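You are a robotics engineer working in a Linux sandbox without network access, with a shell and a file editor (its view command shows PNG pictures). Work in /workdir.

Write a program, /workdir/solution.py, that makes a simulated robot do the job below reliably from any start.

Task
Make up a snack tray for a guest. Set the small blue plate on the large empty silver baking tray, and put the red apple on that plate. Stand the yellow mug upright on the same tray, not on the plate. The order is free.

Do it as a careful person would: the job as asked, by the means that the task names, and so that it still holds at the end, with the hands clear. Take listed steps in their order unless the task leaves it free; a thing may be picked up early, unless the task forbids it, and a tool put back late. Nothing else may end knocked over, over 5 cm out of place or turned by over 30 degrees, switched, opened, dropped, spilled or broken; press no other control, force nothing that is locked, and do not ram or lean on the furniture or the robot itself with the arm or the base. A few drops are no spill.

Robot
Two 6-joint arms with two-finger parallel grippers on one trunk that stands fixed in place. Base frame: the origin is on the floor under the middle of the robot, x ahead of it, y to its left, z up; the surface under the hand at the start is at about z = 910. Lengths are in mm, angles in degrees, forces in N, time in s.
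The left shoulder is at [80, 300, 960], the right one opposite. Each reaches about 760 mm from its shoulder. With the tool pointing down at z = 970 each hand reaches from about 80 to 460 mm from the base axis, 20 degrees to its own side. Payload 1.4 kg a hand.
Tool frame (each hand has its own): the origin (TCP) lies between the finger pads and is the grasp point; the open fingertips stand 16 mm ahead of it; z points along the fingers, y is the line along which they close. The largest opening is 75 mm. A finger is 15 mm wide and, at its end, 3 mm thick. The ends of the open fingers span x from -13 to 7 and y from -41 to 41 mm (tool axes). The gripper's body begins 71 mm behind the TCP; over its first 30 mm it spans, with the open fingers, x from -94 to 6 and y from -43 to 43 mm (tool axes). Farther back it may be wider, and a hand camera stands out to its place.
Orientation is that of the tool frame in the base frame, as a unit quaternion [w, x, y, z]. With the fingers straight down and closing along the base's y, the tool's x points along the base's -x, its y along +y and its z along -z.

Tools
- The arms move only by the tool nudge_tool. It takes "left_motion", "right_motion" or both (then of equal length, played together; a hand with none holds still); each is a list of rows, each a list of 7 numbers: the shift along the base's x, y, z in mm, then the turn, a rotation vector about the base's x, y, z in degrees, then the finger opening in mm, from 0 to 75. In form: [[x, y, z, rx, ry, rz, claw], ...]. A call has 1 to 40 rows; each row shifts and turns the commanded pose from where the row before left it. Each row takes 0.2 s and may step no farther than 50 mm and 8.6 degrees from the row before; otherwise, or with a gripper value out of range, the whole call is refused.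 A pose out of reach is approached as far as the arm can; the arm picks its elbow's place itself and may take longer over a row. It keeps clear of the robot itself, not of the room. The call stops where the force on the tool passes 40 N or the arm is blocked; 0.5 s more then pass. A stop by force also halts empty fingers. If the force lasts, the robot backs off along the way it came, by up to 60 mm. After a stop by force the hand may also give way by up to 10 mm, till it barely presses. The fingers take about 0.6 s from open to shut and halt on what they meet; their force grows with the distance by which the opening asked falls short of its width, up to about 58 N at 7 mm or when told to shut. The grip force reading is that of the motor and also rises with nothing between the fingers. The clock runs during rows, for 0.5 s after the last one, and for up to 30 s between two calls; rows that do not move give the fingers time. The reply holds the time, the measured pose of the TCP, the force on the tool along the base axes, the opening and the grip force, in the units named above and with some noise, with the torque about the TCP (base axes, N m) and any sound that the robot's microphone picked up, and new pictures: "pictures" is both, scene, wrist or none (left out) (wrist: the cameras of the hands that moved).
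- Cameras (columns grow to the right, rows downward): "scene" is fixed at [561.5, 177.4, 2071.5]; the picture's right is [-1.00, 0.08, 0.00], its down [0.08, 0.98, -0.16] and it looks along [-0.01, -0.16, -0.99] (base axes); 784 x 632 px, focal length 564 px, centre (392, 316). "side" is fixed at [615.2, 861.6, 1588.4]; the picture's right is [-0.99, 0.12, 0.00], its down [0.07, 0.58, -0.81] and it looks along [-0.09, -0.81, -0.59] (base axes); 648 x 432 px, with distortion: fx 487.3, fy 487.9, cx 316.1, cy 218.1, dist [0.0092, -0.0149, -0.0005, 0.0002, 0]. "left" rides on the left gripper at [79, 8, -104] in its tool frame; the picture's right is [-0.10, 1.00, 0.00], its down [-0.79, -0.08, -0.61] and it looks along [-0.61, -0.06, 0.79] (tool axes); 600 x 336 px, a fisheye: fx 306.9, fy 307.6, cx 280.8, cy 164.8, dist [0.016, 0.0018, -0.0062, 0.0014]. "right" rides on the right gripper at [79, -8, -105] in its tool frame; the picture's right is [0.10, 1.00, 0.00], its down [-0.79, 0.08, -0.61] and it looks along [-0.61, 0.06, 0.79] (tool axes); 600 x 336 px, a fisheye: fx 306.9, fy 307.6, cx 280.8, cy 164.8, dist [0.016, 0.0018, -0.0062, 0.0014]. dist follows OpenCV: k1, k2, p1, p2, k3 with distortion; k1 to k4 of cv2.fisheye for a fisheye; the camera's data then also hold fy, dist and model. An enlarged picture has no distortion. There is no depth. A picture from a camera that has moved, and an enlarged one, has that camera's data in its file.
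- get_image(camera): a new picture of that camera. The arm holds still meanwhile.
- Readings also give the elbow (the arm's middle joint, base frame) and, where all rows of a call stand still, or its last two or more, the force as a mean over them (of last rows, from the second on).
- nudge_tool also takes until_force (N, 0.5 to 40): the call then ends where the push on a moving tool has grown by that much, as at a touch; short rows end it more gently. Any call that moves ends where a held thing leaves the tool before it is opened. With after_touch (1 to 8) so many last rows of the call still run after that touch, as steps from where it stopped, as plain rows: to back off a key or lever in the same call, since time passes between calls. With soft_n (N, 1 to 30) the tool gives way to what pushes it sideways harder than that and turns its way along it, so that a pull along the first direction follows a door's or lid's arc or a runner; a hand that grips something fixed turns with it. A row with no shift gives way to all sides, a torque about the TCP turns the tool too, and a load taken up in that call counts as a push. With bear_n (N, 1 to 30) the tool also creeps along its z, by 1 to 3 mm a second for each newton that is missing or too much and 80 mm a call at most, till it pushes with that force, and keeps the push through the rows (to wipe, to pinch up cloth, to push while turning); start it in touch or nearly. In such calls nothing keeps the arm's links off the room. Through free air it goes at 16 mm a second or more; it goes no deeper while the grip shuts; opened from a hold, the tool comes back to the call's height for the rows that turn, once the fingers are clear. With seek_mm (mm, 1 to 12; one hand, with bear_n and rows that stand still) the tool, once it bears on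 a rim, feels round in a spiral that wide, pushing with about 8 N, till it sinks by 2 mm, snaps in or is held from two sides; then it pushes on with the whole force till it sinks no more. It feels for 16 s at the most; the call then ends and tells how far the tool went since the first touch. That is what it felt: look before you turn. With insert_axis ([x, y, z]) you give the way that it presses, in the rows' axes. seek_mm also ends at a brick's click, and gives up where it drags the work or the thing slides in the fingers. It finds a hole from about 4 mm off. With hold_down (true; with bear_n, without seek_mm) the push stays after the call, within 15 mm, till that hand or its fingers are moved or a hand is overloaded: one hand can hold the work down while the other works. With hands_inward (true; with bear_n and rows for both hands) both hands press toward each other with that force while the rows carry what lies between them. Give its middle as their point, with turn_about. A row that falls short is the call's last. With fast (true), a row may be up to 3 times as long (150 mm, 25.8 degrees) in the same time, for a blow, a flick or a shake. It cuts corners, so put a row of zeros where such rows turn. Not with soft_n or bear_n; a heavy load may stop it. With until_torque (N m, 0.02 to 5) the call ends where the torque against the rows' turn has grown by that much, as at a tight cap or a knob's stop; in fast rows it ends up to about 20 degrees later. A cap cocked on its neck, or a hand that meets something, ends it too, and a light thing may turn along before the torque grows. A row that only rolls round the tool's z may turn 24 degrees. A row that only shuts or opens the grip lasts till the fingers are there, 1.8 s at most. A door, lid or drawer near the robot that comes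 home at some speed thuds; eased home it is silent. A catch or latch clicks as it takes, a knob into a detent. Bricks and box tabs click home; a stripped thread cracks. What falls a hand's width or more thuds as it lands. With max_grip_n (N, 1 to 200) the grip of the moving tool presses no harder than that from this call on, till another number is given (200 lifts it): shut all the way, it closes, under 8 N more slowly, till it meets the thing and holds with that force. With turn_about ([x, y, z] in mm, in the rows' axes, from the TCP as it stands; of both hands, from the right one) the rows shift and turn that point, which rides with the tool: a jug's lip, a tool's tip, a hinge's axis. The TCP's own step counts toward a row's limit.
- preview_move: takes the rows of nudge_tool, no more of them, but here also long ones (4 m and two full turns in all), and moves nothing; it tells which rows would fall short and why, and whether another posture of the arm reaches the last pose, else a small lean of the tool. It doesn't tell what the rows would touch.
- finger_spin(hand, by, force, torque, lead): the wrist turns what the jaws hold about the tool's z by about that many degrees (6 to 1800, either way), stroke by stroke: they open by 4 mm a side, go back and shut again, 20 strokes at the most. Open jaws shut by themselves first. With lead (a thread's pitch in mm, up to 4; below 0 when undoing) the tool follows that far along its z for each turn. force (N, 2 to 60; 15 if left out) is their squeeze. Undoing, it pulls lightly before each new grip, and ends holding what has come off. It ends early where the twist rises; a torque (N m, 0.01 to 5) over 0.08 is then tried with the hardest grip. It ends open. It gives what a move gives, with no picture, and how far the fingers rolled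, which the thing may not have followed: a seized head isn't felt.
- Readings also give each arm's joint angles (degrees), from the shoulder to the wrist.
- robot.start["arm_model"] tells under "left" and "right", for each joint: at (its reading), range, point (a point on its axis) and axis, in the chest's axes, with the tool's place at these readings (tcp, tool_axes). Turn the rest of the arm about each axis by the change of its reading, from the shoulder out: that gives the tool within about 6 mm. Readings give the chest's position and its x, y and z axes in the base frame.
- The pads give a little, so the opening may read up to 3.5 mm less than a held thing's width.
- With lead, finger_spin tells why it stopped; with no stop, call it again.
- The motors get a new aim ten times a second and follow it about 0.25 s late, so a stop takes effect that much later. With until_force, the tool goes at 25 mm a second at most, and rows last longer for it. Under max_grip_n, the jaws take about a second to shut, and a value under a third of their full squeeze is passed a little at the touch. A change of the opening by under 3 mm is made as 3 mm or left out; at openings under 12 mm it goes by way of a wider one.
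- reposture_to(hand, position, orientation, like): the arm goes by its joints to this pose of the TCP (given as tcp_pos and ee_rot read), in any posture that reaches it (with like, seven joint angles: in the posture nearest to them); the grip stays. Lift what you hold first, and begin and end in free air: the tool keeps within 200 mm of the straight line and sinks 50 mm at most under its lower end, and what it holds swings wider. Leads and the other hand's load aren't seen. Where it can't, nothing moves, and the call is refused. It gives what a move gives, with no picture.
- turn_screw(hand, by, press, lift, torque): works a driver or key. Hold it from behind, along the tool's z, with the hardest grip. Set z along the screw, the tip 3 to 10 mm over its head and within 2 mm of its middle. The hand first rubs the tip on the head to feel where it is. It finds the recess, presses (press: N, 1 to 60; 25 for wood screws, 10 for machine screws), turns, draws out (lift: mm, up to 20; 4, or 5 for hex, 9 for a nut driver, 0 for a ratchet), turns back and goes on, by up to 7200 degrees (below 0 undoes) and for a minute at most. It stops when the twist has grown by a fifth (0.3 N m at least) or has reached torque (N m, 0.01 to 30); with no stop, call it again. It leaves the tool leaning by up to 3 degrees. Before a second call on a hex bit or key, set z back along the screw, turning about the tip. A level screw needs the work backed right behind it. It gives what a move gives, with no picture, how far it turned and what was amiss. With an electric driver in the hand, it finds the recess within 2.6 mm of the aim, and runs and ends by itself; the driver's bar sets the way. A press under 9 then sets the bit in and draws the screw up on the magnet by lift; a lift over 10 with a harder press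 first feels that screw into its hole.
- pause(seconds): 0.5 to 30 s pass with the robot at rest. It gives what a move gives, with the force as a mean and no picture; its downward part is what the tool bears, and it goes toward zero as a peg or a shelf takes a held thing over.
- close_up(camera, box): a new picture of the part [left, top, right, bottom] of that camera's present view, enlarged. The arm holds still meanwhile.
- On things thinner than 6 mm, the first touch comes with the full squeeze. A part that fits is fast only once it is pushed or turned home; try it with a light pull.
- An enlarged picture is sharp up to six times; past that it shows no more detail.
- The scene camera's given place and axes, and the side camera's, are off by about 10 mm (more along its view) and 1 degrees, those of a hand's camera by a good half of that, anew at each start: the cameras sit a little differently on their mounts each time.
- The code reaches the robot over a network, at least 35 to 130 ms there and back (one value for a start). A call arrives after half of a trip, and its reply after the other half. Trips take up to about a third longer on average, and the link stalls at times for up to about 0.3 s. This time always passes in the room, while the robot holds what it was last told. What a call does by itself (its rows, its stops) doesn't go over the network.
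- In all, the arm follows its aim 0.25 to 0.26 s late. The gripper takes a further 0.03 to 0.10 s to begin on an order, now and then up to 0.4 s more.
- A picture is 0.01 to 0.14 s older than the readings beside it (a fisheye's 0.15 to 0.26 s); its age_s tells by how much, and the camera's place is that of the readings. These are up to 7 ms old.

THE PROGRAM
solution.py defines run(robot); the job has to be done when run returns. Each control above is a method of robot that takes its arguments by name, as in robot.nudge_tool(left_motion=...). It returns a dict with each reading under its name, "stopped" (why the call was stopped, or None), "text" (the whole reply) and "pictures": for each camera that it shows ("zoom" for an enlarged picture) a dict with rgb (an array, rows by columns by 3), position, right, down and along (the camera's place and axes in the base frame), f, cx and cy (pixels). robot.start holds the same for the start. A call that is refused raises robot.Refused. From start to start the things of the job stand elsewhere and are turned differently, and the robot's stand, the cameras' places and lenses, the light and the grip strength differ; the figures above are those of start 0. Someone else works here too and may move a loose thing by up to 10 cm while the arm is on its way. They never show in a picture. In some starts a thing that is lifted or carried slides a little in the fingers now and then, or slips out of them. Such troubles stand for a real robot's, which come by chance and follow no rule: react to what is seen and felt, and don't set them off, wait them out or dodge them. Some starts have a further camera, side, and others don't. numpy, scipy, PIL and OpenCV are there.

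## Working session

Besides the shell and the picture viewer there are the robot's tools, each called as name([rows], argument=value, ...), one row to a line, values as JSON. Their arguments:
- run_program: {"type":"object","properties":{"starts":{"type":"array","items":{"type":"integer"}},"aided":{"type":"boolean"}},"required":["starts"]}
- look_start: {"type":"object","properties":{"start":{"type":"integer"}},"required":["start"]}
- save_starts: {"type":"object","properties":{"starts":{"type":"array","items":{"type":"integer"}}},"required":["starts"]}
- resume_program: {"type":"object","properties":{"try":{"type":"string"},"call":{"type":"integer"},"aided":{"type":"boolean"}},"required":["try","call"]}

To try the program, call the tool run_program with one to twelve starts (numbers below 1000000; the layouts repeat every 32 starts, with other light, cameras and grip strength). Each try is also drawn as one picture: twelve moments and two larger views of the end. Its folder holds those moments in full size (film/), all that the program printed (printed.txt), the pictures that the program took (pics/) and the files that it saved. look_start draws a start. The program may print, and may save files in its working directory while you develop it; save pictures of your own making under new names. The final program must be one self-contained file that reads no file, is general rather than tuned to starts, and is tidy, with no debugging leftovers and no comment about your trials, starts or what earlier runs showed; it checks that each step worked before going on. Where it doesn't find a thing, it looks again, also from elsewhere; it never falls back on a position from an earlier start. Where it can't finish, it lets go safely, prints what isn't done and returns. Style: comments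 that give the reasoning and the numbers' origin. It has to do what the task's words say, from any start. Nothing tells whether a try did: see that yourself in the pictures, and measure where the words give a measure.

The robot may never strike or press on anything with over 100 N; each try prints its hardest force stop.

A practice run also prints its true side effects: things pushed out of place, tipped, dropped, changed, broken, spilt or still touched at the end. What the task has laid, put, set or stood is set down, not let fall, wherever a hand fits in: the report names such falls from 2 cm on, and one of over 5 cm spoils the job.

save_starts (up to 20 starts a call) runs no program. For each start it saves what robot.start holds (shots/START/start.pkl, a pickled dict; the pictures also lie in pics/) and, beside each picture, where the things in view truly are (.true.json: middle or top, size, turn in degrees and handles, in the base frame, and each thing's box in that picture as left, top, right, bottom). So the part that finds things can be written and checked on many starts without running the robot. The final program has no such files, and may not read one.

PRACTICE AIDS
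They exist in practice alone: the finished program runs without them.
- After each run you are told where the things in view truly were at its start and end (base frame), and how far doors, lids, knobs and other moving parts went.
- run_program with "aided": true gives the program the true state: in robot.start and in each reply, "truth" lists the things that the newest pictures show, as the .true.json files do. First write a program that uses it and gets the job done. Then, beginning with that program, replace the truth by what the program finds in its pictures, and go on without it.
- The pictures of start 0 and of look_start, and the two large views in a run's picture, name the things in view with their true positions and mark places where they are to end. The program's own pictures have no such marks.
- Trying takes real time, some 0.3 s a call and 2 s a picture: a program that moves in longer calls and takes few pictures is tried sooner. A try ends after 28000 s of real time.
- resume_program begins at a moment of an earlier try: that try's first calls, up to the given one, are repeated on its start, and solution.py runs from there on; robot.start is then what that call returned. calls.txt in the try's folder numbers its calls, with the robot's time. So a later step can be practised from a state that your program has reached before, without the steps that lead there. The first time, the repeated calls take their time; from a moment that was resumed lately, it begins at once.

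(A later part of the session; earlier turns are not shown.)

```bash
cd /workdir; ls dev; wc -l dev/p*.py; cat dev/build.sh
```

```text
apple_looks.pkl
build.sh
col.py
dev_v4_build.py
final_v1.py
final_v2.py
final_v3.py
final_v4.py
lib.py
manh.py
mont.py
p0_const.py
p1_geom.py
p2_arm.py
p3_motion.py
p4_vision.py
p5_hand.py
p6_plan.py
p7_job.py
summ.py
t_apple.py
t_apple2.py
t_cal.py
t_carry.py
t_carry2.py
t_held.py
t_kin.py
t_lag.py
t_log.py
t_pic.py
t_plan.py
t_reach.py
t_right.py
t_scene.py
t_stem.py
t_x.py
t_zoom.py
tips.py
tips2.py
x_again.py
x_base.py
x_blind.py
x_dev.py
x_drop.py
x_drop2.py
x_log.py
x_tumble.py
x_tumble1.py
x_zoom.py
   25 dev/p0_const.py
  140 dev/p1_geom.py
   85 dev/p2_arm.py
  142 dev/p3_motion.py
  363 dev/p4_vision.py
   68 dev/p5_hand.py
  346 dev/p6_plan.py
  470 dev/p7_job.py
 1639 total
#!/bin/bash
# build.sh [final]: concatenates the modules; without "final" the dev hooks are appended
cd /workdir
if [ "$1" = final ]; then cat dev/p[0-9]_*.py > solution.py; else cat dev/p[0-9]_*.py dev/x_dev.py > solution.py; fi
python3 -m py_compile solution.py
```

```bash
cd /workdir; cat dev/p0_*.py dev/p1_*.py dev/p2_*.py
```

```text
"""Makes up a snack tray: the blue plate on the baking tray, the apple on the plate, the mug beside it.

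The scene camera gives the layout, to within a few centimetres. Each grasp is then steered by the hand's own
camera, which measures the thing against the fingers, so that the errors of the arm's readings drop out. Things
are carried low and in short stretches, with a look after each, and are set down by feel. After every attempt
the arm leaves the view and a new survey decides what is still to do; the same loop takes up a thing that was
moved or has slipped. Lengths are in mm and angles in degrees, in the base frame unless stated.
"""
import cv2
import numpy as np
from scipy import ndimage, optimize
from scipy.spatial.transform import Rotation

TOP = 910.0                                     # height of the worktop, from the robot's description
AREA = ((200.0, -750.0), (1000.0, 750.0))       # the part of it that the two arms can reach, with a margin
OPEN = 75.0                                     # the fingers' largest opening
CAMERA = np.array([79.0, 0.0, -104.0])          # about where a hand's camera sits, in the tool frame

# Sizes of the things, as measured on them; the shapes of the plate, apple and mug follow the picture functions.
TRAY_SIZE = (390.0, 270.0, 18.0)
TRAY_CORNER = 22.0      # radius of the tray's corners
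TRAY_WALL = 16.0        # from its outer edge to its flat floor
TRAY_FLOOR = 4.0        # height of that floor over the worktop
PLATE_FLOOR = 5.0       # height of the plate's flat middle over its foot
BOARD = 14.0            # thickness of the dark stone board

UP = np.array([0.0, 0.0, 1.0])


def unit(v):
    return v / np.linalg.norm(v, axis=-1, keepdims=True)


def turn(vector_deg):
    """Rotation matrix of a rotation vector in degrees."""
    return Rotation.from_rotvec(vector_deg, degrees=True).as_matrix()


def turn_between(a, b):
    """Rotation vector (degrees, base axes) that takes orientation a to b."""
    return Rotation.from_matrix(b @ a.T).as_rotvec(degrees=True)


def angle_between(a, b):
    """Degrees between unit vectors."""
    return np.degrees(np.arccos(np.clip((a * b).sum(-1), -1, 1)))


def tipping(way):
    """The shortest turn that takes the upright to this direction."""
    return turn(angle_between(UP, way) * heading(bearing(way) + 90))


def heading(degrees):
    """Level unit vector(s) at this angle from the base's x."""
    a = np.radians(degrees)
    return np.stack([np.cos(a), np.sin(a), np.zeros_like(a)], axis=-1)


def bearing(v):
    """Angle of a direction from the base's x, seen from above."""
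    return np.degrees(np.arctan2(v[1], v[0]))


def wrap(degrees):
    return (degrees + 180.0) % 360.0 - 180.0


def tool_axes(yaw, tilt, roll):
    """Tool orientation: fingers tilted from straight down toward `yaw`, then rolled about themselves."""
    down = np.diag([-1.0, 1.0, -1.0])
    return (turn(np.multiply.outer(yaw, UP)) @ turn(np.multiply.outer(tilt, [0, -1, 0])) @ down
            @ turn(np.multiply.outer(roll, UP)))


def combinations(*values):
    """Every combination of the given values, as flat arrays."""
    return [g.ravel() for g in np.meshgrid(*values, indexing="ij")]


def between(a, b, t):
    """The pose a fraction t of the way from pose a to pose b."""
    return a[0] + t * (b[0] - a[0]), turn(t * turn_between(a[1], b[1])) @ a[1]


def stacked(poses):
    """A list of poses as one array of places and one of orientations."""
    return tuple(np.array(part) for part in zip(*poses))


def apart(a, b):
    """Level distance between points."""
    return np.linalg.norm((a - b)[..., :2], axis=-1)


class View:
    """A picture with its camera model; points are in the base frame."""

    def __init__(self, picture):
        self.rgb = np.ascontiguousarray(picture["rgb"])
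        self.height, self.width = self.rgb.shape[:2]
        self.position = np.array(picture["position"], float)
        self.axes = np.column_stack([picture[k] for k in ("right", "down", "along")]).astype(float)
        self.f = np.array([picture["f"], picture.get("fy", picture["f"])], float)
        self.centre = np.array([picture["cx"], picture["cy"]], float)
        self.model = picture.get("model")
        self.dist = np.array(picture.get("dist", np.zeros(5)), float)
        self.hidden = np.zeros((self.height, self.width), np.uint8)    # where the robot's own hand is
        # Ratios of the colour channels hardly change with shade; the 8 keeps the grain of dark parts quiet.
        logs = np.log(cv2.GaussianBlur(self.rgb.astype(np.float32), (0, 0), 0.8) + 8)
        self.light = logs.mean(axis=2)
        self.red = logs[..., 0] - logs[..., 1]
        self.warm = logs[..., 1] - logs[..., 2]

    def _fisheye(self, angle):
        a2 = angle * angle
        k = self.dist
        return angle * (1 + a2 * (k[0] + a2 * (k[1] + a2 * (k[2] + a2 * k[3]))))

    def _radial(self, r2):
        return 1 + r2 * (self.dist[0] + r2 * self.dist[1])

    def project(self, points):
        """Pixel positions of points."""
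        c = (np.asarray(points, float) - self.position) @ self.axes
        if self.model == "fisheye":
            r = np.maximum(np.hypot(c[..., 0], c[..., 1]), 1e-9)
            xy = c[..., :2] * (self._fisheye(np.arctan2(r, c[..., 2])) / r)[..., None]
        else:
            xy = c[..., :2] / np.maximum(c[..., 2:], 1e-6)
            xy = xy * self._radial(np.minimum((xy * xy).sum(-1), 2.0))[..., None]
        return xy * self.f + self.centre

    def rays(self, pixels):
        """Unit directions in which these pixels look."""
        xy = (np.asarray(pixels, float) - self.centre) / self.f
        r = np.maximum(np.linalg.norm(xy, axis=-1), 1e-9)
        if self.model == "fisheye":
            angle = r.copy()
            for _ in range(4):
                angle = angle + r - self._fisheye(angle)
            c = np.concatenate([xy * (np.sin(angle) / r)[..., None], np.cos(angle)[..., None]], -1)
        else:
            xy = xy / self._radial(r * r)[..., None]
            c = unit(np.concatenate([xy, np.ones_like(r)[..., None]], -1))
        return c @ self.axes.T

    def on_level(self, pixels, z):
        """Where the rays through these pixels meet the level plane at height z."""
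        d = self.rays(pixels)
        return self.position + d * ((z - self.position[2]) / np.minimum(d[..., 2:], -1e-3))

    def shows(self, pixels):
        """Which pixel positions lie within the picture and are not behind the hand."""
        u, v = np.round(pixels[..., 0]).astype(int), np.round(pixels[..., 1]).astype(int)
        within = (u >= 2) & (v >= 2) & (u < self.width - 2) & (v < self.height - 2)
        return within & (self.hidden[np.where(within, v, 0), np.where(within, u, 0)] == 0)

    def pixels_per_mm(self, point):
        return self.f[0] / np.linalg.norm(point - self.position)


def sample(image, pixels):
    """Bilinear values of an image at pixel positions of any shape."""
    return ndimage.map_coordinates(image, [pixels[..., 1], pixels[..., 0]], order=1, mode="nearest")


class Trouble(Exception):
    """A step did not work; the job goes on with a fresh look."""


class Linkage:
    """Closed-form kinematics of one arm, with the lengths taken from robot.start["arm_model"].

    Angles: swing about the upright, shoulder, elbow, wrist pitch, wrist yaw (0 in the arm's plane), roll.
    """

    def __init__(self, model, chest):
        swing, shoulder, _, elbow, pitch, yaw, _ = np.array(model["point"]) + chest
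        axes = np.array(model["tool_axes"])
        tcp = np.array(model["tcp"]) + chest
        self.foot = np.array([swing[0], swing[1], shoulder[2]])
        self.shoulder_out = np.linalg.norm((shoulder - swing)[:2])
        self.upper = np.linalg.norm(elbow - shoulder)
        self.fore = np.linalg.norm(pitch - elbow)
        # The wrist's middle is where the yaw axis passes the pitch joint most closely.
        yaw_axis = unit(np.array(model["axis"][5]))
        wrist = yaw + yaw_axis * ((pitch - yaw) @ yaw_axis)
        self.drop = np.linalg.norm(wrist - pitch)
        self.tcp_from_wrist = axes @ (tcp - wrist) * [1, 0, 1]
        bend = np.degrees(np.arccos(unit(elbow - shoulder) @ unit(pitch - elbow)))
        self.straight = model["at"][3] - bend
        ranges = np.array(model["range"], float)[[0, 1, 3, 4, 5, 6]]
        ranges[0] = [-140, 140]               # what the swing has both ways, whichever way its reading counts
        ranges[2, 0] = self.straight + 6      # the elbow must not pass through straight and fold downward
        ranges[4] -= 90
        self.low, self.high = ranges.T

    def solve(self, p, R):
        """Joint angles of tool poses (any number), and their room: degrees to the nearest joint's end.

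        Near full stretch the elbow turns far for a millimetre, so there 2 mm of reach count as a degree.
        """
        wrist = p - R @ self.tcp_from_wrist - self.foot
        swing = np.arctan2(wrist[..., 1], wrist[..., 0])
        out = heading(np.degrees(swing))
        left = np.cross(UP, out)
        x, z = R[..., 0], R[..., 2]
        yaw = np.arcsin(np.clip((z * left).sum(-1), -1, 1))
        pitch = np.arctan2((z * out).sum(-1), z[..., 2]) % (2 * np.pi)
        r = np.hypot(wrist[..., 0], wrist[..., 1]) - self.drop * np.sin(pitch) - self.shoulder_out
        h = wrist[..., 2] - self.drop * np.cos(pitch)
        d = np.hypot(r, h)
        a, b = self.upper, self.fore
        shoulder = np.arctan2(r, h) - np.arccos(np.clip((a * a + d * d - b * b) / (2 * a * d), -1, 1))
        bend = np.arccos(np.clip((d * d - a * a - b * b) / (2 * a * b), -1, 1))
        elbow = bend + np.radians(self.straight)
        x0 = np.cross(left, np.sin(pitch)[..., None] * out + np.cos(pitch)[..., None] * UP)
        roll = np.arctan2((x * np.cross(z, x0)).sum(-1), (x * x0).sum(-1))
        q = np.degrees(np.stack(np.broadcast_arrays(swing, shoulder, elbow, pitch - shoulder - elbow, yaw, roll), -1))
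        return q, np.minimum(np.minimum(q - self.low, self.high - q).min(-1), (a + b - 2 - d) / 2)

    def joints(self, q):
        """Places of the elbow, the pitch joint and the wrist's middle."""
        out = heading(q[..., 0])

        def link(degrees):
            a = np.radians(degrees)[..., None]
            return np.sin(a) * out + np.cos(a) * UP

        elbow = self.foot + self.shoulder_out * out + self.upper * link(q[..., 1])
        pitch = elbow + self.fore * link(q[..., 1] + q[..., 2] - self.straight)
        return elbow, pitch, pitch + self.drop * link(q[..., 1:4].sum(-1))

    def pose(self, q):
        """Tool pose of one set of joint angles."""
        q = np.asarray(q, float)
        R = tool_axes(q[0], 180 - q[1:4].sum(), 0) @ turn([-q[4], 0, 0]) @ turn([0, 0, q[5]])
        return self.joints(q)[2] + R @ self.tcp_from_wrist, R

    def nearest(self, p, R):
        """This pose, or the nearest within reach at the same height: drawn toward the shoulder and tilted outward."""
        if self.solve(p, R)[1] >= 1:
            return p, R
        out = heading(bearing(p - self.foot))
        draw, tilt = combinations(np.arange(0, 121, 2.0), np.arange(0, 41, 2.0))
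        ps, Rs = p - draw[:, None] * out, turn(tilt[:, None] * np.cross(out, UP)) @ R
        # Tilting swings the camera down, and a load with it, so it counts for more than drawing back.
        best = np.argmin(draw + 6 * tilt + 200 * np.maximum(1 - self.solve(ps, Rs)[1], 0))
        return ps[best], Rs[best]
```

```bash
cd /workdir; cat dev/p3_*.py dev/p5_*.py
```

```text
def eased(count):
    """Fractions of a move, one a row, that start and end gently."""
    t = np.arange(1, count + 1) / count
    return t if count < 4 else 0.4 * t + 0.6 * (1 - np.cos(np.pi * t)) / 2


def length_in_rows(a, b, step):
    """Rows that a move between two poses takes at `step` mm a row; the eased middle is 1.35 times the mean."""
    degrees = min(8.0, step / 4 + 2)
    return 1.35 * max(np.linalg.norm(b[0] - a[0]) / step, np.linalg.norm(turn_between(a[1], b[1])) / degrees)


def line(a, b, step):
    """Poses along the straight way from pose a to pose b."""
    count = int(np.ceil(length_in_rows(a, b, step) - 1e-3))
    return [between(a, b, t) for t in eased(count)] if count > 0 else []


class Arm:
    """One arm: its readings, its moves and its camera.

    The joints are soft, so each lags its command by a friction angle against its last motion and by the sag under
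    a load. Moves name the poses that the readings should show; both lags are added to the commands.
    """

    # Half the play between a joint's rest coming from one side and from the other, in degrees, taken on the low side.
    FRICTION = np.array([0.15, 0.5, 0.3, 0.25, 0.3, 0.25])

    def __init__(self, robot, side):
        self.robot, self.side = robot, side
        self.linkage = Linkage(robot.start["arm_model"][side], np.array(robot.start["chest position"]))
        self._read(robot.start)
        self.aim = self.pose            # the commanded pose
        self.play = np.zeros(6)         # which way each joint last moved, from -1 to 1
        self.sag = np.zeros(6)          # by how much each joint gives under the load
        self.opening = OPEN
        self.sign = 1 if side == "left" else -1
        self.mount = None               # the camera's place and axes in the tool frame
        self.offset = np.zeros(3)       # where this hand sees a thing, less where the scene camera sees it

    @property
    def pose(self):
        return self.p, self.R

    def _read(self, reply):
        self.reply = reply
        w, x, y, z = reply[self.side + "_ee_rot"]
        self.p = np.array(reply[self.side + "_tcp_pos"], float)
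        self.R = Rotation.from_quat([x, y, z, w]).as_matrix()
        self.q = self.linkage.solve(self.p, self.R)[0]
        self.width = reply[self.side + "_gripper_width"]

    def _play(self, aims, wait=0, **options):
        """Sends commanded poses as rows (50 mm and 8.6 degrees at most, 40 a call), then `wait` still rows."""
        rows, last = [], self.aim
        for aim in aims:
            step = np.concatenate([aim[0] - last[0], turn_between(last[1], aim[1])])
            parts = int(max(np.linalg.norm(step[:3]) / 49.0, np.linalg.norm(step[3:]) / 8.5)) + 1
            rows += [[*(step / parts).tolist(), float(self.opening)]] * parts
            last = aim
        rows += [[0.0] * 6 + [float(self.opening)]] * wait
        for first in range(0, len(rows), 40):
            try:
                self._read(self.robot.nudge_tool(**{self.side + "_motion": rows[first:first + 40]}, **options))
            except self.robot.Refused as refusal:
                raise Trouble(f"a move of the {self.side} arm was refused: {refusal}")
            if self.reply["stopped"]:       # after a stop the robot commands the measured pose
                self.aim, self.play, self.sag = self.pose, np.zeros(6), np.zeros(6)
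                raise Trouble(f"the {self.side} arm stopped: {self.reply['stopped']}")
            # The command stays where the arm got to. Still rows don't change it, whatever the reply says of them.
            if aims and "out of reach" in self.reply["text"]:
                last = self._aim_for(self.q)
                break
        self.aim = last

    def _aim_for(self, q):
        """The command under which the joints come to rest at the angles q."""
        aimed = q + self.sag + self.FRICTION * self.play
        return self.linkage.pose(np.clip(aimed, self.linkage.low, self.linkage.high))

    def follow(self, poses, learn=True):
        """Moves through poses; with learn, what is left of the lag afterwards counts as sag from then on."""
        aims, last = [], self.q
        for pose in poses:
            q = self.linkage.solve(*self.linkage.nearest(*pose))[0]
            self.play = np.clip(self.play + (q - last) / 0.1, -1, 1)
            # Near full stretch a short way turns the elbow far, and a brisk turn sets the soft arm swinging by
            # 30 mm. It may turn by a degree a row at a bend of 14 degrees, by 9 at three times that.
            bend = max(min(q[2], last[2]) - self.linkage.straight, 14)
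            parts = int(abs(q[2] - last[2]) / (bend / 14) ** 2) + 1
            aims += [self._aim_for(last + (q - last) * (k + 1) / parts) for k in range(parts)]
            last = q
        self._play(aims)
        if learn:
            lag = self.linkage.solve(*self.aim)[0] - self.q
            self.sag = np.clip(lag - self.FRICTION * self.play, -7, 7)

    def settle(self, p, R, within=1.5, step=20.0, tries=3):
        """Goes straight to a pose and corrects until the readings agree with it."""
        p, R = self.linkage.nearest(p, R)
        for _ in range(tries):
            if np.linalg.norm(self.p - p) < within and np.linalg.norm(turn_between(self.R, R)) < within:
                break
            self.follow(line(self.pose, (p, R), step))

    def relax(self):
        """Commands the present pose, so that the arm neither bears a load nor presses on anything."""
        self.play, self.sag = np.zeros(6), np.zeros(6)
        self._play(line(self.aim, self.pose, 8.0))

    def grip(self, opening, **options):
        """Opens or shuts the fingers and gives them the time for it."""
        self.opening = opening
        self._play([], wait=2, **options)

    def by_joints(self, a, b, step):
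        """Poses from a to b with all joints turning evenly, so that every one is within reach."""
        qa, qb = self.linkage.solve(*a)[0], self.linkage.solve(*b)[0]
        coarse = [self.linkage.pose(qa + t * (qb - qa)) for t in np.linspace(0, 1, 5)]
        count = int(sum(length_in_rows(u, v, step) for u, v in zip(coarse, coarse[1:]))) + 1
        return [self.linkage.pose(qa + t * (qb - qa)) for t in eased(count)]

    def picture(self):
        """A picture of the hand's camera, after a still row: it is up to 0.26 s older than the readings."""
        self._play([], wait=1, pictures="wrist")
        return View(self.reply["pictures"][self.side])

    def calibrate(self, views):
        """Finds where the hand's camera sits; views: pictures of the open hand, the last one from here."""
        view = views[-1]
        shift, contrast = mount_error(view, np.mean([v.light for v in views], axis=0), self.p, self.R, self.width)
        self.mount = (self.R.T @ (view.position - self.p) + shift, self.R.T @ view.axes)
        return contrast

    def look(self):
        """A picture of the hand's camera, placed by the calibrated mount, with the hand masked out."""
        view = self.picture()
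        view.position, view.axes = self.p + self.R @ self.mount[0], self.R @ self.mount[1]
        hide_hand(view, self.p, self.R, self.width)
        return view


# A finger's outline as its hand's camera sees it, from the pad's back edge round the tip to the outer face:
# tool x, distance from the pad's face, tool z. Traced in pictures of the open hand.
FINGER_OUTLINE = np.array([(-22, 0, -4), (-8, 0, 11.2), (-4, 0, 14.7), (5, 0, 15), (6, 2, 16), (6, 3.5, 14),
                           (6, 7.7, -10), (6, 15.6, -30)])
# The finger as solid slices: tool z, back edge (tool x), thickness. The front edge stays at x = 6.
FINGER_SLICES = np.array([(15, -6, 3.5), (2, -16, 5.5), (-10, -28, 8), (-34, -48, 17.5), (-50, -62, 25),
                          (-54, -94, 26), (-71, -94, 26)])


def finger_slices(width, side, heights):
    """Corners of one finger's cross-sections at these tool z."""
    z, back, thick = FINGER_SLICES[::-1].T
    return np.array([[(x, side * (width / 2 + y), h) for x in (6, np.interp(h, z, back))
                      for y in (0, np.interp(h, z, thick))] for h in heights])


def hide_hand(view, p, R, width):
    """Marks the hand's own fingers and rail in the picture of its camera."""
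    rail = np.array([(x, y, z) for x in (-94, 8) for y in np.linspace(-60, 60, 7) for z in (-62, -95)])
    parts = [rail]
    for side in (-1, 1):
        slices = finger_slices(width, side, np.arange(16.0, -72, -8))
        parts += [np.concatenate(pair) for pair in zip(slices, slices[1:])]
    for part in parts:
        cv2.fillConvexPoly(view.hidden, cv2.convexHull(view.project(p + part @ R.T).round().astype(np.int32)), 1)
    view.hidden = cv2.dilate(view.hidden, np.ones((7, 7), np.uint8))


def mount_error(view, light, p, R, width):
    """How far (tool axes) a hand's camera sits from its stated place, judged by its dark fingertips.

    light: mean brightness of pictures taken at this opening, in which only the fingers stay put.
    Returns the shift and the mean contrast along the worse of the two fingers.
    """
    run = np.append(0, np.cumsum(np.linalg.norm(np.diff(FINGER_OUTLINE, axis=0), axis=1)))
    at = np.sort(np.append(np.linspace(0, run[-1], 26), np.linspace(run[3], run[5], 6)))
    outline = np.column_stack([np.interp(at, run, FINGER_OUTLINE[:, k]) for k in range(3)]) + [0, width / 2, 0]
    points = p + np.array([outline * [1, -1, 1], outline]) @ R.T
    pixels = view.project(points)
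    normals = unit(np.gradient(pixels, axis=1)[..., ::-1] * [1, -1])
    normals *= np.sign((normals * (pixels - pixels.mean(1, keepdims=True))).sum((1, 2)))[:, None, None]

    def contrast(shifts, gap):
        pixels = view.project(points - (shifts @ view.axes.T)[:, None, None])
        step = sample(light, pixels + gap * normals) - sample(light, pixels - gap * normals)
        return np.tanh(step / 0.8).mean(2)

    best = np.zeros(3)
    for reach, count, gap in ((18.0, 10, 3.5), (3.0, 5, 1.5), (0.8, 4, 1.0)):
        k = np.linspace(-reach, reach, 2 * count + 1)
        shifts = best + np.stack(np.meshgrid(k, k, 1.8 * k), -1).reshape(-1, 3)
        best = shifts[contrast(shifts, gap).sum(1).argmax()]
    return R.T @ view.axes @ best, contrast(best[None], 2.0).min()


def hand_balls(width, sign):
    """A hand (sign: 1 left, -1 right) as balls in the tool frame: middles and radii; surface points have none."""
    fingers = [finger_slices(width, side, [15, 4, -8, -21, -34, -48, -56, -71]) for side in (-1, 1)]
    fingers += [(f[3:, :2] + f[3:, 2:]) / 2 for f in fingers]
    rail = np.column_stack(combinations([-94, -69, -44, -19, 6], [-43, 43], [-71, -86, -101]))
    ends = np.column_stack(combinations([-94, 6], [-15, 15], [-71, -101]))
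    points = np.concatenate([f.reshape(-1, 3) for f in fingers] + [rail, ends])
    # The motor lies on the roll axis, 44 mm beside the TCP; the camera is a 20 mm cube on a stalk.
    balls = np.array([(-44, 0, -120, 36), (-44, 0, -145, 36), (-44, 0, -170, 36), (15, 0, -128, 10),
                      (48, 0, -118, 12), (82, 8 * sign, -108, 17)], float)
    return np.concatenate([points, balls[:, :3]]), np.append(np.zeros(len(points)), balls[:, 3])
```

```bash
cd /workdir; cat dev/p4_*.py
```

```text
def revolved(profile):
    """Surface points of a round thing from its (radius, height) profile."""
    ring = heading(np.arange(0, 360, 5.0))
    return np.concatenate([r * ring + h * UP for r, h in profile])


def tray_rim():
    """Points round the tray's outer edge, just under its top."""
    half = np.array([TRAY_SIZE[0], TRAY_SIZE[1], 0]) / 2 - [TRAY_CORNER, TRAY_CORNER, 0]
    ring = heading(np.arange(2.5, 360, 5.0))
    return np.sign(ring) * half + TRAY_CORNER * ring + (TRAY_SIZE[2] - 2) * UP


class Shape:
    """What a thing looks like: its surface about the middle of its foot, and a map of its colour.

    contrast: by how much that map falls at the least across the thing's outline.
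    """

    def __init__(self, name, surface, colour, contrast, mouth=None):
        self.name, self.surface, self.colour, self.contrast = name, surface, colour, contrast
        self.mouth = mouth      # the ring round an opening that has another colour
        self.middle = UP * (surface[:, 2].max() + surface[:, 2].min()) / 2
        self.radius = np.linalg.norm(surface[:, :2], axis=1).max()

    def edges(self, view, foot, R, count=90):
        """Points on the thing's outline (own frame) and picture directions that lead out of its colour."""
        loops = [(self.surface, 1.0)] + ([] if self.mouth is None else [(self.mouth, -1.0)])
        points, normals = [], []
        for cloud, sign in loops:
            pixels = view.project(foot + cloud @ R.T)
            order = cv2.convexHull(pixels.astype(np.float32), returnPoints=False)[:, 0]
            order = np.append(order, order[0])
            run = np.append(0, np.cumsum(np.linalg.norm(np.diff(pixels[order], axis=0), axis=1)))
            at = np.linspace(0, run[-1], count, endpoint=False)
            spread = np.column_stack([np.interp(at, run, cloud[order, k]) for k in range(3)])
            pixels = view.project(foot + spread @ R.T)
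            along = np.roll(pixels, -1, axis=0) - np.roll(pixels, 1, axis=0)
            normal = unit(along[:, ::-1] * [1, -1] + 1e-9)
            points.append(spread)
            normals.append(normal * sign * np.sign((normal * (pixels - pixels.mean(0))).sum()))
        points, normals = np.concatenate(points), np.concatenate(normals)
        if self.mouth is not None and unit(view.position - foot) @ R[:, 2] > 0.75 and view.model != "fisheye":
            # Seen steeply from afar, a glossy side only mirrors what it stands on; the rim keeps its colour.
            keep = points[:, 2] > self.mouth[0, 2] - 5
            return points[keep], normals[keep]
        return points, normals


class Sighting:
    """Where a thing was seen: the middle of its foot and its orientation.

    visible: the share of its outline that the picture shows; matched: the share of that which lies on an edge.
    The apple is taken as a ball that stands upright however it lies; only `stem` tells where its top is.
    """

    def __init__(self, shape, foot, R, matched=0.0, visible=0.0, stem=UP):
        self.shape, self.foot, self.R, self.matched, self.visible, self.stem = shape, foot, R, matched, visible, stem

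    def shifted(self, offset):
        return Sighting(self.shape, self.foot + offset, self.R, self.matched, self.visible, self.stem)

    def turned(self, up):
        """The same thing, turned about its middle so that its upright comes to point along `up`."""
        R = tipping(up) @ self.R
        return Sighting(self.shape, self.foot + (self.R - R) @ self.shape.middle, R)

    @property
    def lies(self):
        """Whether it is an apple on its side or top; the first rest beside its foot is at 51 degrees."""
        return angle_between(UP, self.stem) > 25

    @property
    def tilt(self):
        return angle_between(UP, self.R[:, 2])

    @property
    def lean(self):
        """The turn that takes the upright to the thing's own axis."""
        return turn(np.degrees(np.cross(UP, self.R[:, 2])))


def blue(view):
    """Blue against red; dark parts are left out, as the black of the robot and the stone board is bluish too."""
    return np.clip(-view.red - view.warm, 0.0, 0.7) * np.clip(view.light - 3.6, 0, 1)


def red(view):
    """The apple runs from red to orange; the mug's yellow and the pinkish sachets are held down."""
    beyond_orange = np.maximum(view.warm - 2.2 * view.red, 0)
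    return np.clip(view.red + 0.4 * np.minimum(view.warm, 0.9) - 0.6 * beyond_orange, 0.25, 1.1)


def yellow(view):
    """Wood has about equal red and warm ratios; lettuce has a negative red one."""
    return np.clip(view.warm - view.red + 3 * np.minimum(view.red + 0.02, 0), -0.05, 0.6)


def metal(view):
    """The tray's rim mirrors the white ceiling and window, so it is less red than the wood."""
    return -np.clip(view.red, -0.1, 0.35)


def fit_outline(view, start, freedom, reaches, pivot=None):
    """Moves a shape until its outline lies on colour edges of the picture.

    freedom: how far (mm, degrees) x, y, z and the turns about them are likely to be from `start`.
    reaches: how far (mm) to look for the edge in each round.
    pivot: the point about which it turns, if not its middle.
    """
    shape = start.shape
    colour = shape.colour(view)
    freedom = np.maximum(np.array(freedom, float), 1e-3)
    scale = view.pixels_per_mm(start.foot + shape.middle)
    blur = max(1.0, 0.7 * scale)
    pivot = start.foot + start.R @ shape.middle if pivot is None else pivot
    x = np.zeros(6)

    def placed(x):
        change = turn(x[3:] * freedom[3:])
        return pivot + x[:3] * freedom[:3] + change @ (start.foot - pivot), change @ start.R

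    for reach in reaches:
        foot, R = placed(x)
        points, normals = shape.edges(view, foot, R)
        pixels = view.project(foot + points @ R.T)
        span = max(reach * scale, 2.0)
        offsets = np.arange(-np.ceil(span + 2 * blur), np.ceil(span + 2 * blur) + 0.1, 0.5)
        across = pixels[:, None] + offsets[:, None] * normals[:, None]
        fall = -ndimage.gaussian_filter1d(sample(colour, across), 2 * blur, axis=1, order=1) * 5 * blur
        fall *= ndimage.minimum_filter1d(view.shows(across), int(4 * blur) | 1, axis=1)
        best = np.argmax(fall * np.exp(-0.5 * (offsets / span) ** 2) * (np.abs(offsets) <= span), axis=1)
        strength = fall[np.arange(len(best)), best] / shape.contrast
        shown = view.shows(pixels + 2 * blur * normals) & view.shows(pixels - 2 * blur * normals)
        use = shown & (strength > 0.5)
        if use.sum() < 12:
            return Sighting(shape, foot, R)
        found = (pixels + offsets[best, None] * normals)[use]
        weight = np.sqrt(np.minimum(strength[use], 1.5) / 1.5)
        slack = max(0.3 * span, 1.0 * scale, 0.8)

        def misses(x):
            foot, R = placed(x)
            return ((view.project(foot + points[use] @ R.T) - found) * normals[use]).sum(1)

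        def residuals(x):
            # Far misses count less (Cauchy), and neighbouring points share their errors, hence the half.
            m = misses(x) / slack
            return np.concatenate([0.5 * weight * np.sign(m) * np.sqrt(np.log1p(m * m)) * 2, x])

        x = optimize.least_squares(residuals, x, method="lm", max_nfev=80).x
    close = np.abs(misses(x)) < max(1.8 * scale, 1.2)
    return Sighting(shape, *placed(x), close.sum() / max(shown.sum(), 1), shown.mean())


def likely_places(view, shape, places, R, count):
    """Those of the given foot places at which the shape's outline best parts its colour from the rest."""
    colour = shape.colour(view)
    scale = view.pixels_per_mm(places.mean(0) + shape.middle)
    size = int(4 * scale) | 1
    inner = cv2.dilate(cv2.blur(colour, (3, 3)), np.ones((size, size), np.uint8))
    outer = cv2.blur(colour, (size, size))
    # To save time, only the places are scored at which a dozen points of the surface meet the most colour.
    probes = 0.9 * (shape.surface[::len(shape.surface) // 12 + 1] - shape.middle) + shape.middle
    tint = sample(inner * (view.hidden == 0), view.project(places[:, None] + probes @ R.T)).mean(1)
    places = places[np.argsort(-tint)[:6000]]
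    score = np.zeros(len(places))
    cell = np.floor(places[:, :2] / 80) @ [1, 1000]       # the outline changes with the place
    for key in np.unique(cell):
        here = cell == key
        points, normals = shape.edges(view, places[here].mean(0), R, 36)
        pixels = view.project(places[here, None] + points @ R.T)
        inside, outside = pixels - 2.5 * scale * normals, pixels + 7 * scale * normals
        shown = view.shows(inside) & view.shows(outside)
        step = np.minimum(sample(inner, inside) - sample(outer, outside), 2.5 * shape.contrast)
        score[here] = (step * shown).sum(1) / np.maximum(shown.sum(1), 0.5 * len(points))
    best = []
    while len(best) < count and score.max() > 0.35 * shape.contrast:
        best.append(places[score.argmax()])
        score[np.linalg.norm(places - best[-1], axis=1) < 20] = 0
    return best


def grid(low, high, z, step=4.0):
    """Places at height z between two corners."""
    x, y = np.mgrid[low[0]:high[0]:step, low[1]:high[1]:step]
    return np.column_stack([x.ravel(), y.ravel(), np.full(x.size, z)])


def find(view, shape, places, freedom, R=np.eye(3), least=0.5):
    """The best sighting of a shape among the given foot places, or None."""
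    fits = [fit_outline(view, Sighting(shape, place, R), freedom, (9, 6, 4, 3, 3))
            for place in likely_places(view, shape, places, R, 3)]
    fits = [fit for fit in fits if fit.matched >= least and fit.visible >= 0.3]
    return max(fits, key=lambda fit: fit.matched * np.sqrt(fit.visible), default=None)


def edge_measure(view, scale):
    """A function that tells how clearly edges of any colour run through pixels, square to the given normals.

    It gives about 1 on an outline and 0 elsewhere. Glare and shade change gradually, so their slope is taken off;
    grain slopes along an edge as much as across it.
    """
    blur = max(1.0, 0.6 * scale)
    logs = np.dstack([view.light, 1.5 * view.red, view.warm])
    crisp = cv2.GaussianBlur(logs, (0, 0), blur) - cv2.GaussianBlur(logs, (0, 0), 3 * blur)
    slopes = 40 * blur * np.stack(np.gradient(crisp, axis=(1, 0)), -1)

    def measure(pixels, normals):
        u, v = np.moveaxis(np.clip(pixels.round().astype(int), 0, [view.width - 1, view.height - 1]), -1, 0)
        across, along = (np.linalg.norm((slopes[v, u] * way[:, None]).sum(-1), axis=-1)
                         for way in (normals, normals[:, ::-1] * [1, -1]))
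        return (np.log1p(across) - np.log1p(along)) * view.shows(pixels)

    return measure


def find_apple(view, expected, places):
    """The apple among the given foot places, in the picture of a hand's camera, or None.

    From so low its skin mirrors the window and the plate, and much of its edge isn't red. So its colour only gives
    the direction; the size of its whole outline gives the distance.
    """
    middle = expected.foot + APPLE.middle
    scale, distance = view.pixels_per_mm(middle), np.linalg.norm(middle - view.position)
    measure, colour = edge_measure(view, scale), red(view)
    best = (0.7, None)          # true outlines score 0.8 and more, false ones under 0.7
    for place in likely_places(view, APPLE, places, np.eye(3), 2):
        middle = view.position + distance * unit(place + APPLE.middle - view.position)
        # 9 mm to the sides and a third of the distance, then finely round the best of those.
        for aside, farther, count in ((9.0, 0.3, 13), (1.5, 0.04, 7)):
            apple = expected.shifted(middle - APPLE.middle - expected.foot).turned(expected.stem)
            points, normals = APPLE.edges(view, apple.foot, apple.R, 60)
            sight = middle - view.position
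            right = unit(np.cross(sight, view.axes[:, 1]))
            k = np.linspace(-1, 1, count)
            a, b, c = (x[:, None] for x in combinations(aside * k, aside * k, farther * np.linspace(-1, 1, count + 4)))
            shifts = (sight + a * right + b * np.cross(unit(sight), right)) * np.exp(c) - sight
            pixels = view.project(apple.foot + points @ apple.R.T + shifts[:, None])
            shown = view.shows(pixels)
            redder = sample(colour, pixels - 4 * scale * normals) - sample(colour, pixels + 4 * scale * normals)
            score = (measure(pixels, normals) + 0.2 * np.clip(redder / 0.25, -1, 1) * shown * (aside > 2)).sum(1)
            score /= np.maximum(shown.sum(1), 30)
            middle = middle + shifts[score.argmax()]
        if score.max() > best[0]:
            best = (score.max(), Sighting(APPLE, middle - APPLE.middle, np.eye(3), score.max(), stem=expected.stem))
    return best[1]


def find_stem(view, apple):
    """Which way the apple's stem points, from an enlarged picture: its outline, a hollow's rim and the stem show it."""
    middle = apple.foot + APPLE.middle
    scale, toward = view.pixels_per_mm(middle), unit(view.position - middle)
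    measure = edge_measure(view, scale)
    wide, narrow = (np.ones((int(mm * scale) | 1,) * 2, np.uint8) for mm in (4, 2))
    thin_and_dark = np.minimum(cv2.dilate(cv2.morphologyEx(view.light, cv2.MORPH_BLACKHAT, wide), narrow), 0.8)
    shifts = scale * np.column_stack(combinations(*[np.arange(-6, 6.1, 0.75)] * 2))[:, None]
    # Beside its foot and its top it has three flat sides to rest on.
    stems = [UP, -UP] + [turn(tilt * way) @ UP for tilt in (51, 87, 125) for way in heading(np.arange(0, 360, 10.0))]
    scores = []
    for stem in stems:
        lying, facing = apple.turned(stem), stem @ toward
        points, normals = APPLE.edges(view, lying.foot, lying.R, 60)
        outline = view.project(lying.foot + points @ lying.R.T)
        score = measure(outline + shifts, normals).sum(1)
        rim = view.project(lying.foot + revolved([APPLE_PROFILE[-1 if facing > 0 else 0]])[::2] @ lying.R.T)
        normals = unit(np.gradient(rim, axis=0)[:, ::-1] * [1, -1] + 1e-9)
        inside = np.linalg.norm(rim[:, None] - outline, axis=-1).min(1) > 2.5 * scale
        score += measure(rim[inside] + shifts, normals[inside]).sum(1)
        # The stem ends 64 mm over the foot; from the side only its last 4 mm stand out.
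        heights = np.array([[62.0], [58.0], [54.0]] if facing > 0.3 else [[62.0]])
        if facing > -0.25:
            score += 20 * (sample(thin_and_dark, view.project(lying.foot + heights * stem) + shifts) - 0.4).mean(1)
        scores.append(score.max())
    # The true way scores 75 or more, and 20 more than the upright if it lies; a poorer picture isn't acted on.
    return stems[np.argmax(scores)] if max(scores) > max(60, scores[0] + 10) else UP


def turned_to_handle(view, mug):
    """The mug's sighting with its x along the handle."""
    ways = heading(np.arange(0, 360, 5.0))
    loop = HANDLE[:, :1] * ways[:, None] + HANDLE[:, 1:] * UP
    pixels = view.project(mug.foot + loop @ mug.R.T)
    body = np.zeros_like(view.hidden)
    outline = view.project(mug.foot + (MUG.surface * [1.1, 1.1, 1]) @ mug.R.T)
    cv2.fillConvexPoly(body, cv2.convexHull(outline.round().astype(np.int32)), 1)
    shown = view.shows(pixels) & (sample(body, pixels) == 0)
    size = int(4 * view.pixels_per_mm(mug.foot)) | 1
    colour = sample(cv2.dilate(yellow(view), np.ones((size, size), np.uint8)), pixels)
    wood = np.median(colour[shown]) if shown.any() else 0.0
    # What is hidden may be the handle: it counts a little, so that it wins where no handle shows.
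    score = np.where(shown, np.minimum((colour - wood) / 0.3, 1.0), 0.25).mean(1)
    score = ndimage.gaussian_filter1d(score, 1.0, mode="wrap")
    return Sighting(MUG, mug.foot, mug.R @ turn([0, 0, 5.0 * score.argmax()]), mug.matched, mug.visible)


def find_clutter(view, known):
    """Upright cylinders (x, y, radius, top) over the green and yellow things that are not part of the job."""
    step = 4.0
    tint, shown, xy = top_view(view, view.warm - view.red, TOP + 25, step)
    light = top_view(view, view.light, TOP + 25, step)[0]
    coloured = (tint > np.median(tint[shown]) + 0.22) & (light > 3.9) & shown
    for shape, radius in ((MUG, 100), (APPLE, 40)):       # the mug's rim is far above the level that is looked at
        if shape in known:
            coloured &= apart(xy, known[shape].foot[:2]) > radius
    coloured = ndimage.binary_dilation(ndimage.binary_opening(coloured), iterations=1)
    # All are taken to be as high as the tallest, the lettuce.
    rows = np.dstack([xy, np.full(coloured.shape, 6.0), np.full(coloured.shape, TOP + 46)])
    return rows[::2, ::2][coloured[::2, ::2]]


def top_view(view, image, z, step):
    """An image of this view as seen from straight above at height z, over the work area; rows run along x."""
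    x, y = np.mgrid[AREA[0][0]:AREA[1][0]:step, AREA[0][1]:AREA[1][1]:step]
    pixels = view.project(np.stack([x, y, np.full(x.shape, float(z))], -1))
    return sample(image, pixels), view.shows(pixels), np.stack([x, y], -1)


def is_dark(view, light):
    """The stone board and the robot have less than 40 % of the brightness of the wood that fills most of a picture."""
    return light < np.percentile(view.light, 70) - 0.9


def find_tray(view, height_freedom=0):
    """The tray: a bright rectangle of its size whose rim is less red and more streaked than the wood round it."""
    step, z = 3.0, TOP + TRAY_SIZE[2]
    light, shown, xy = top_view(view, view.light, z, step)
    grey = top_view(view, metal(view), z, step)[0]
    streaks = np.minimum(ndimage.gaussian_gradient_magnitude(light, 0.7), 0.15)
    rimlike = ((grey + 1.5 * streaks) * shown + -0.2 * ~shown).astype(np.float32)
    dark = (is_dark(view, light) | ~shown).astype(np.float32)
    k = np.arange(-85, 86) * step
    offsets = np.stack(np.meshgrid(k, k, indexing="ij"), -1)
    best = (-1.0, None)
    for yaw in np.arange(-90.0, 90.0, 3.0):
        depth = tray_depth(offsets @ turn([0, 0, yaw])[:2, :2])
        rim, beyond, floor = (depth > 0) & (depth < 12), (depth < -5) & (depth > -15), depth > 20
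        score = (cv2.filter2D(rimlike, -1, rim / rim.sum() - beyond / beyond.sum())
                 - 0.3 * cv2.filter2D(dark, -1, floor / floor.sum()))
        if score.max() > best[0]:
            place = xy.reshape(-1, 2)[score.argmax()]
            best = (score.max(), Sighting(TRAY, np.append(place, TOP), turn([0, 0, yaw])))
    # The whole rim stands out from the wood by about 0.15; more than half of that is asked for.
    return fit_outline(view, best[1], [10, 10, height_freedom, 0, 0, 3], (8, 5, 4)) if best[0] > 0.09 else None


def tray_depth(local):
    """How far points (tray's own x, y) lie inside its outer edge; negative outside."""
    d = np.abs(local[..., :2]) - (np.array(TRAY_SIZE[:2]) / 2 - TRAY_CORNER)
    return TRAY_CORNER - np.linalg.norm(np.maximum(d, 0), axis=-1) - np.minimum(d.max(-1), 0)


# Profiles are (radius, height) in mm. Of the plate only the rim shows as an edge.
PLATE = Shape("plate", revolved([(75, 17.5)]), blue, 0.12)
APPLE_PROFILE = [(10.5, 0), (21.5, 4.7), (30.7, 20.4), (33, 35.4), (27.8, 52.3), (18, 59.6)]
APPLE = Shape("apple", revolved(APPLE_PROFILE), red, 0.12)
MUG = Shape("mug", revolved([(36, 0)] + [(40, h) for h in np.linspace(6, 91, 8)]), yellow, 0.12,
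            mouth=revolved([(36, 91)]))
TRAY = Shape("tray", tray_rim(), metal, 0.06)
# The middle line of the mug's handle: distance from the mug's axis, height.
HANDLE = np.array([(50, 78), (59, 77), (67, 71), (71, 60), (71, 48), (68, 36), (60, 26), (50, 22)], float)
```

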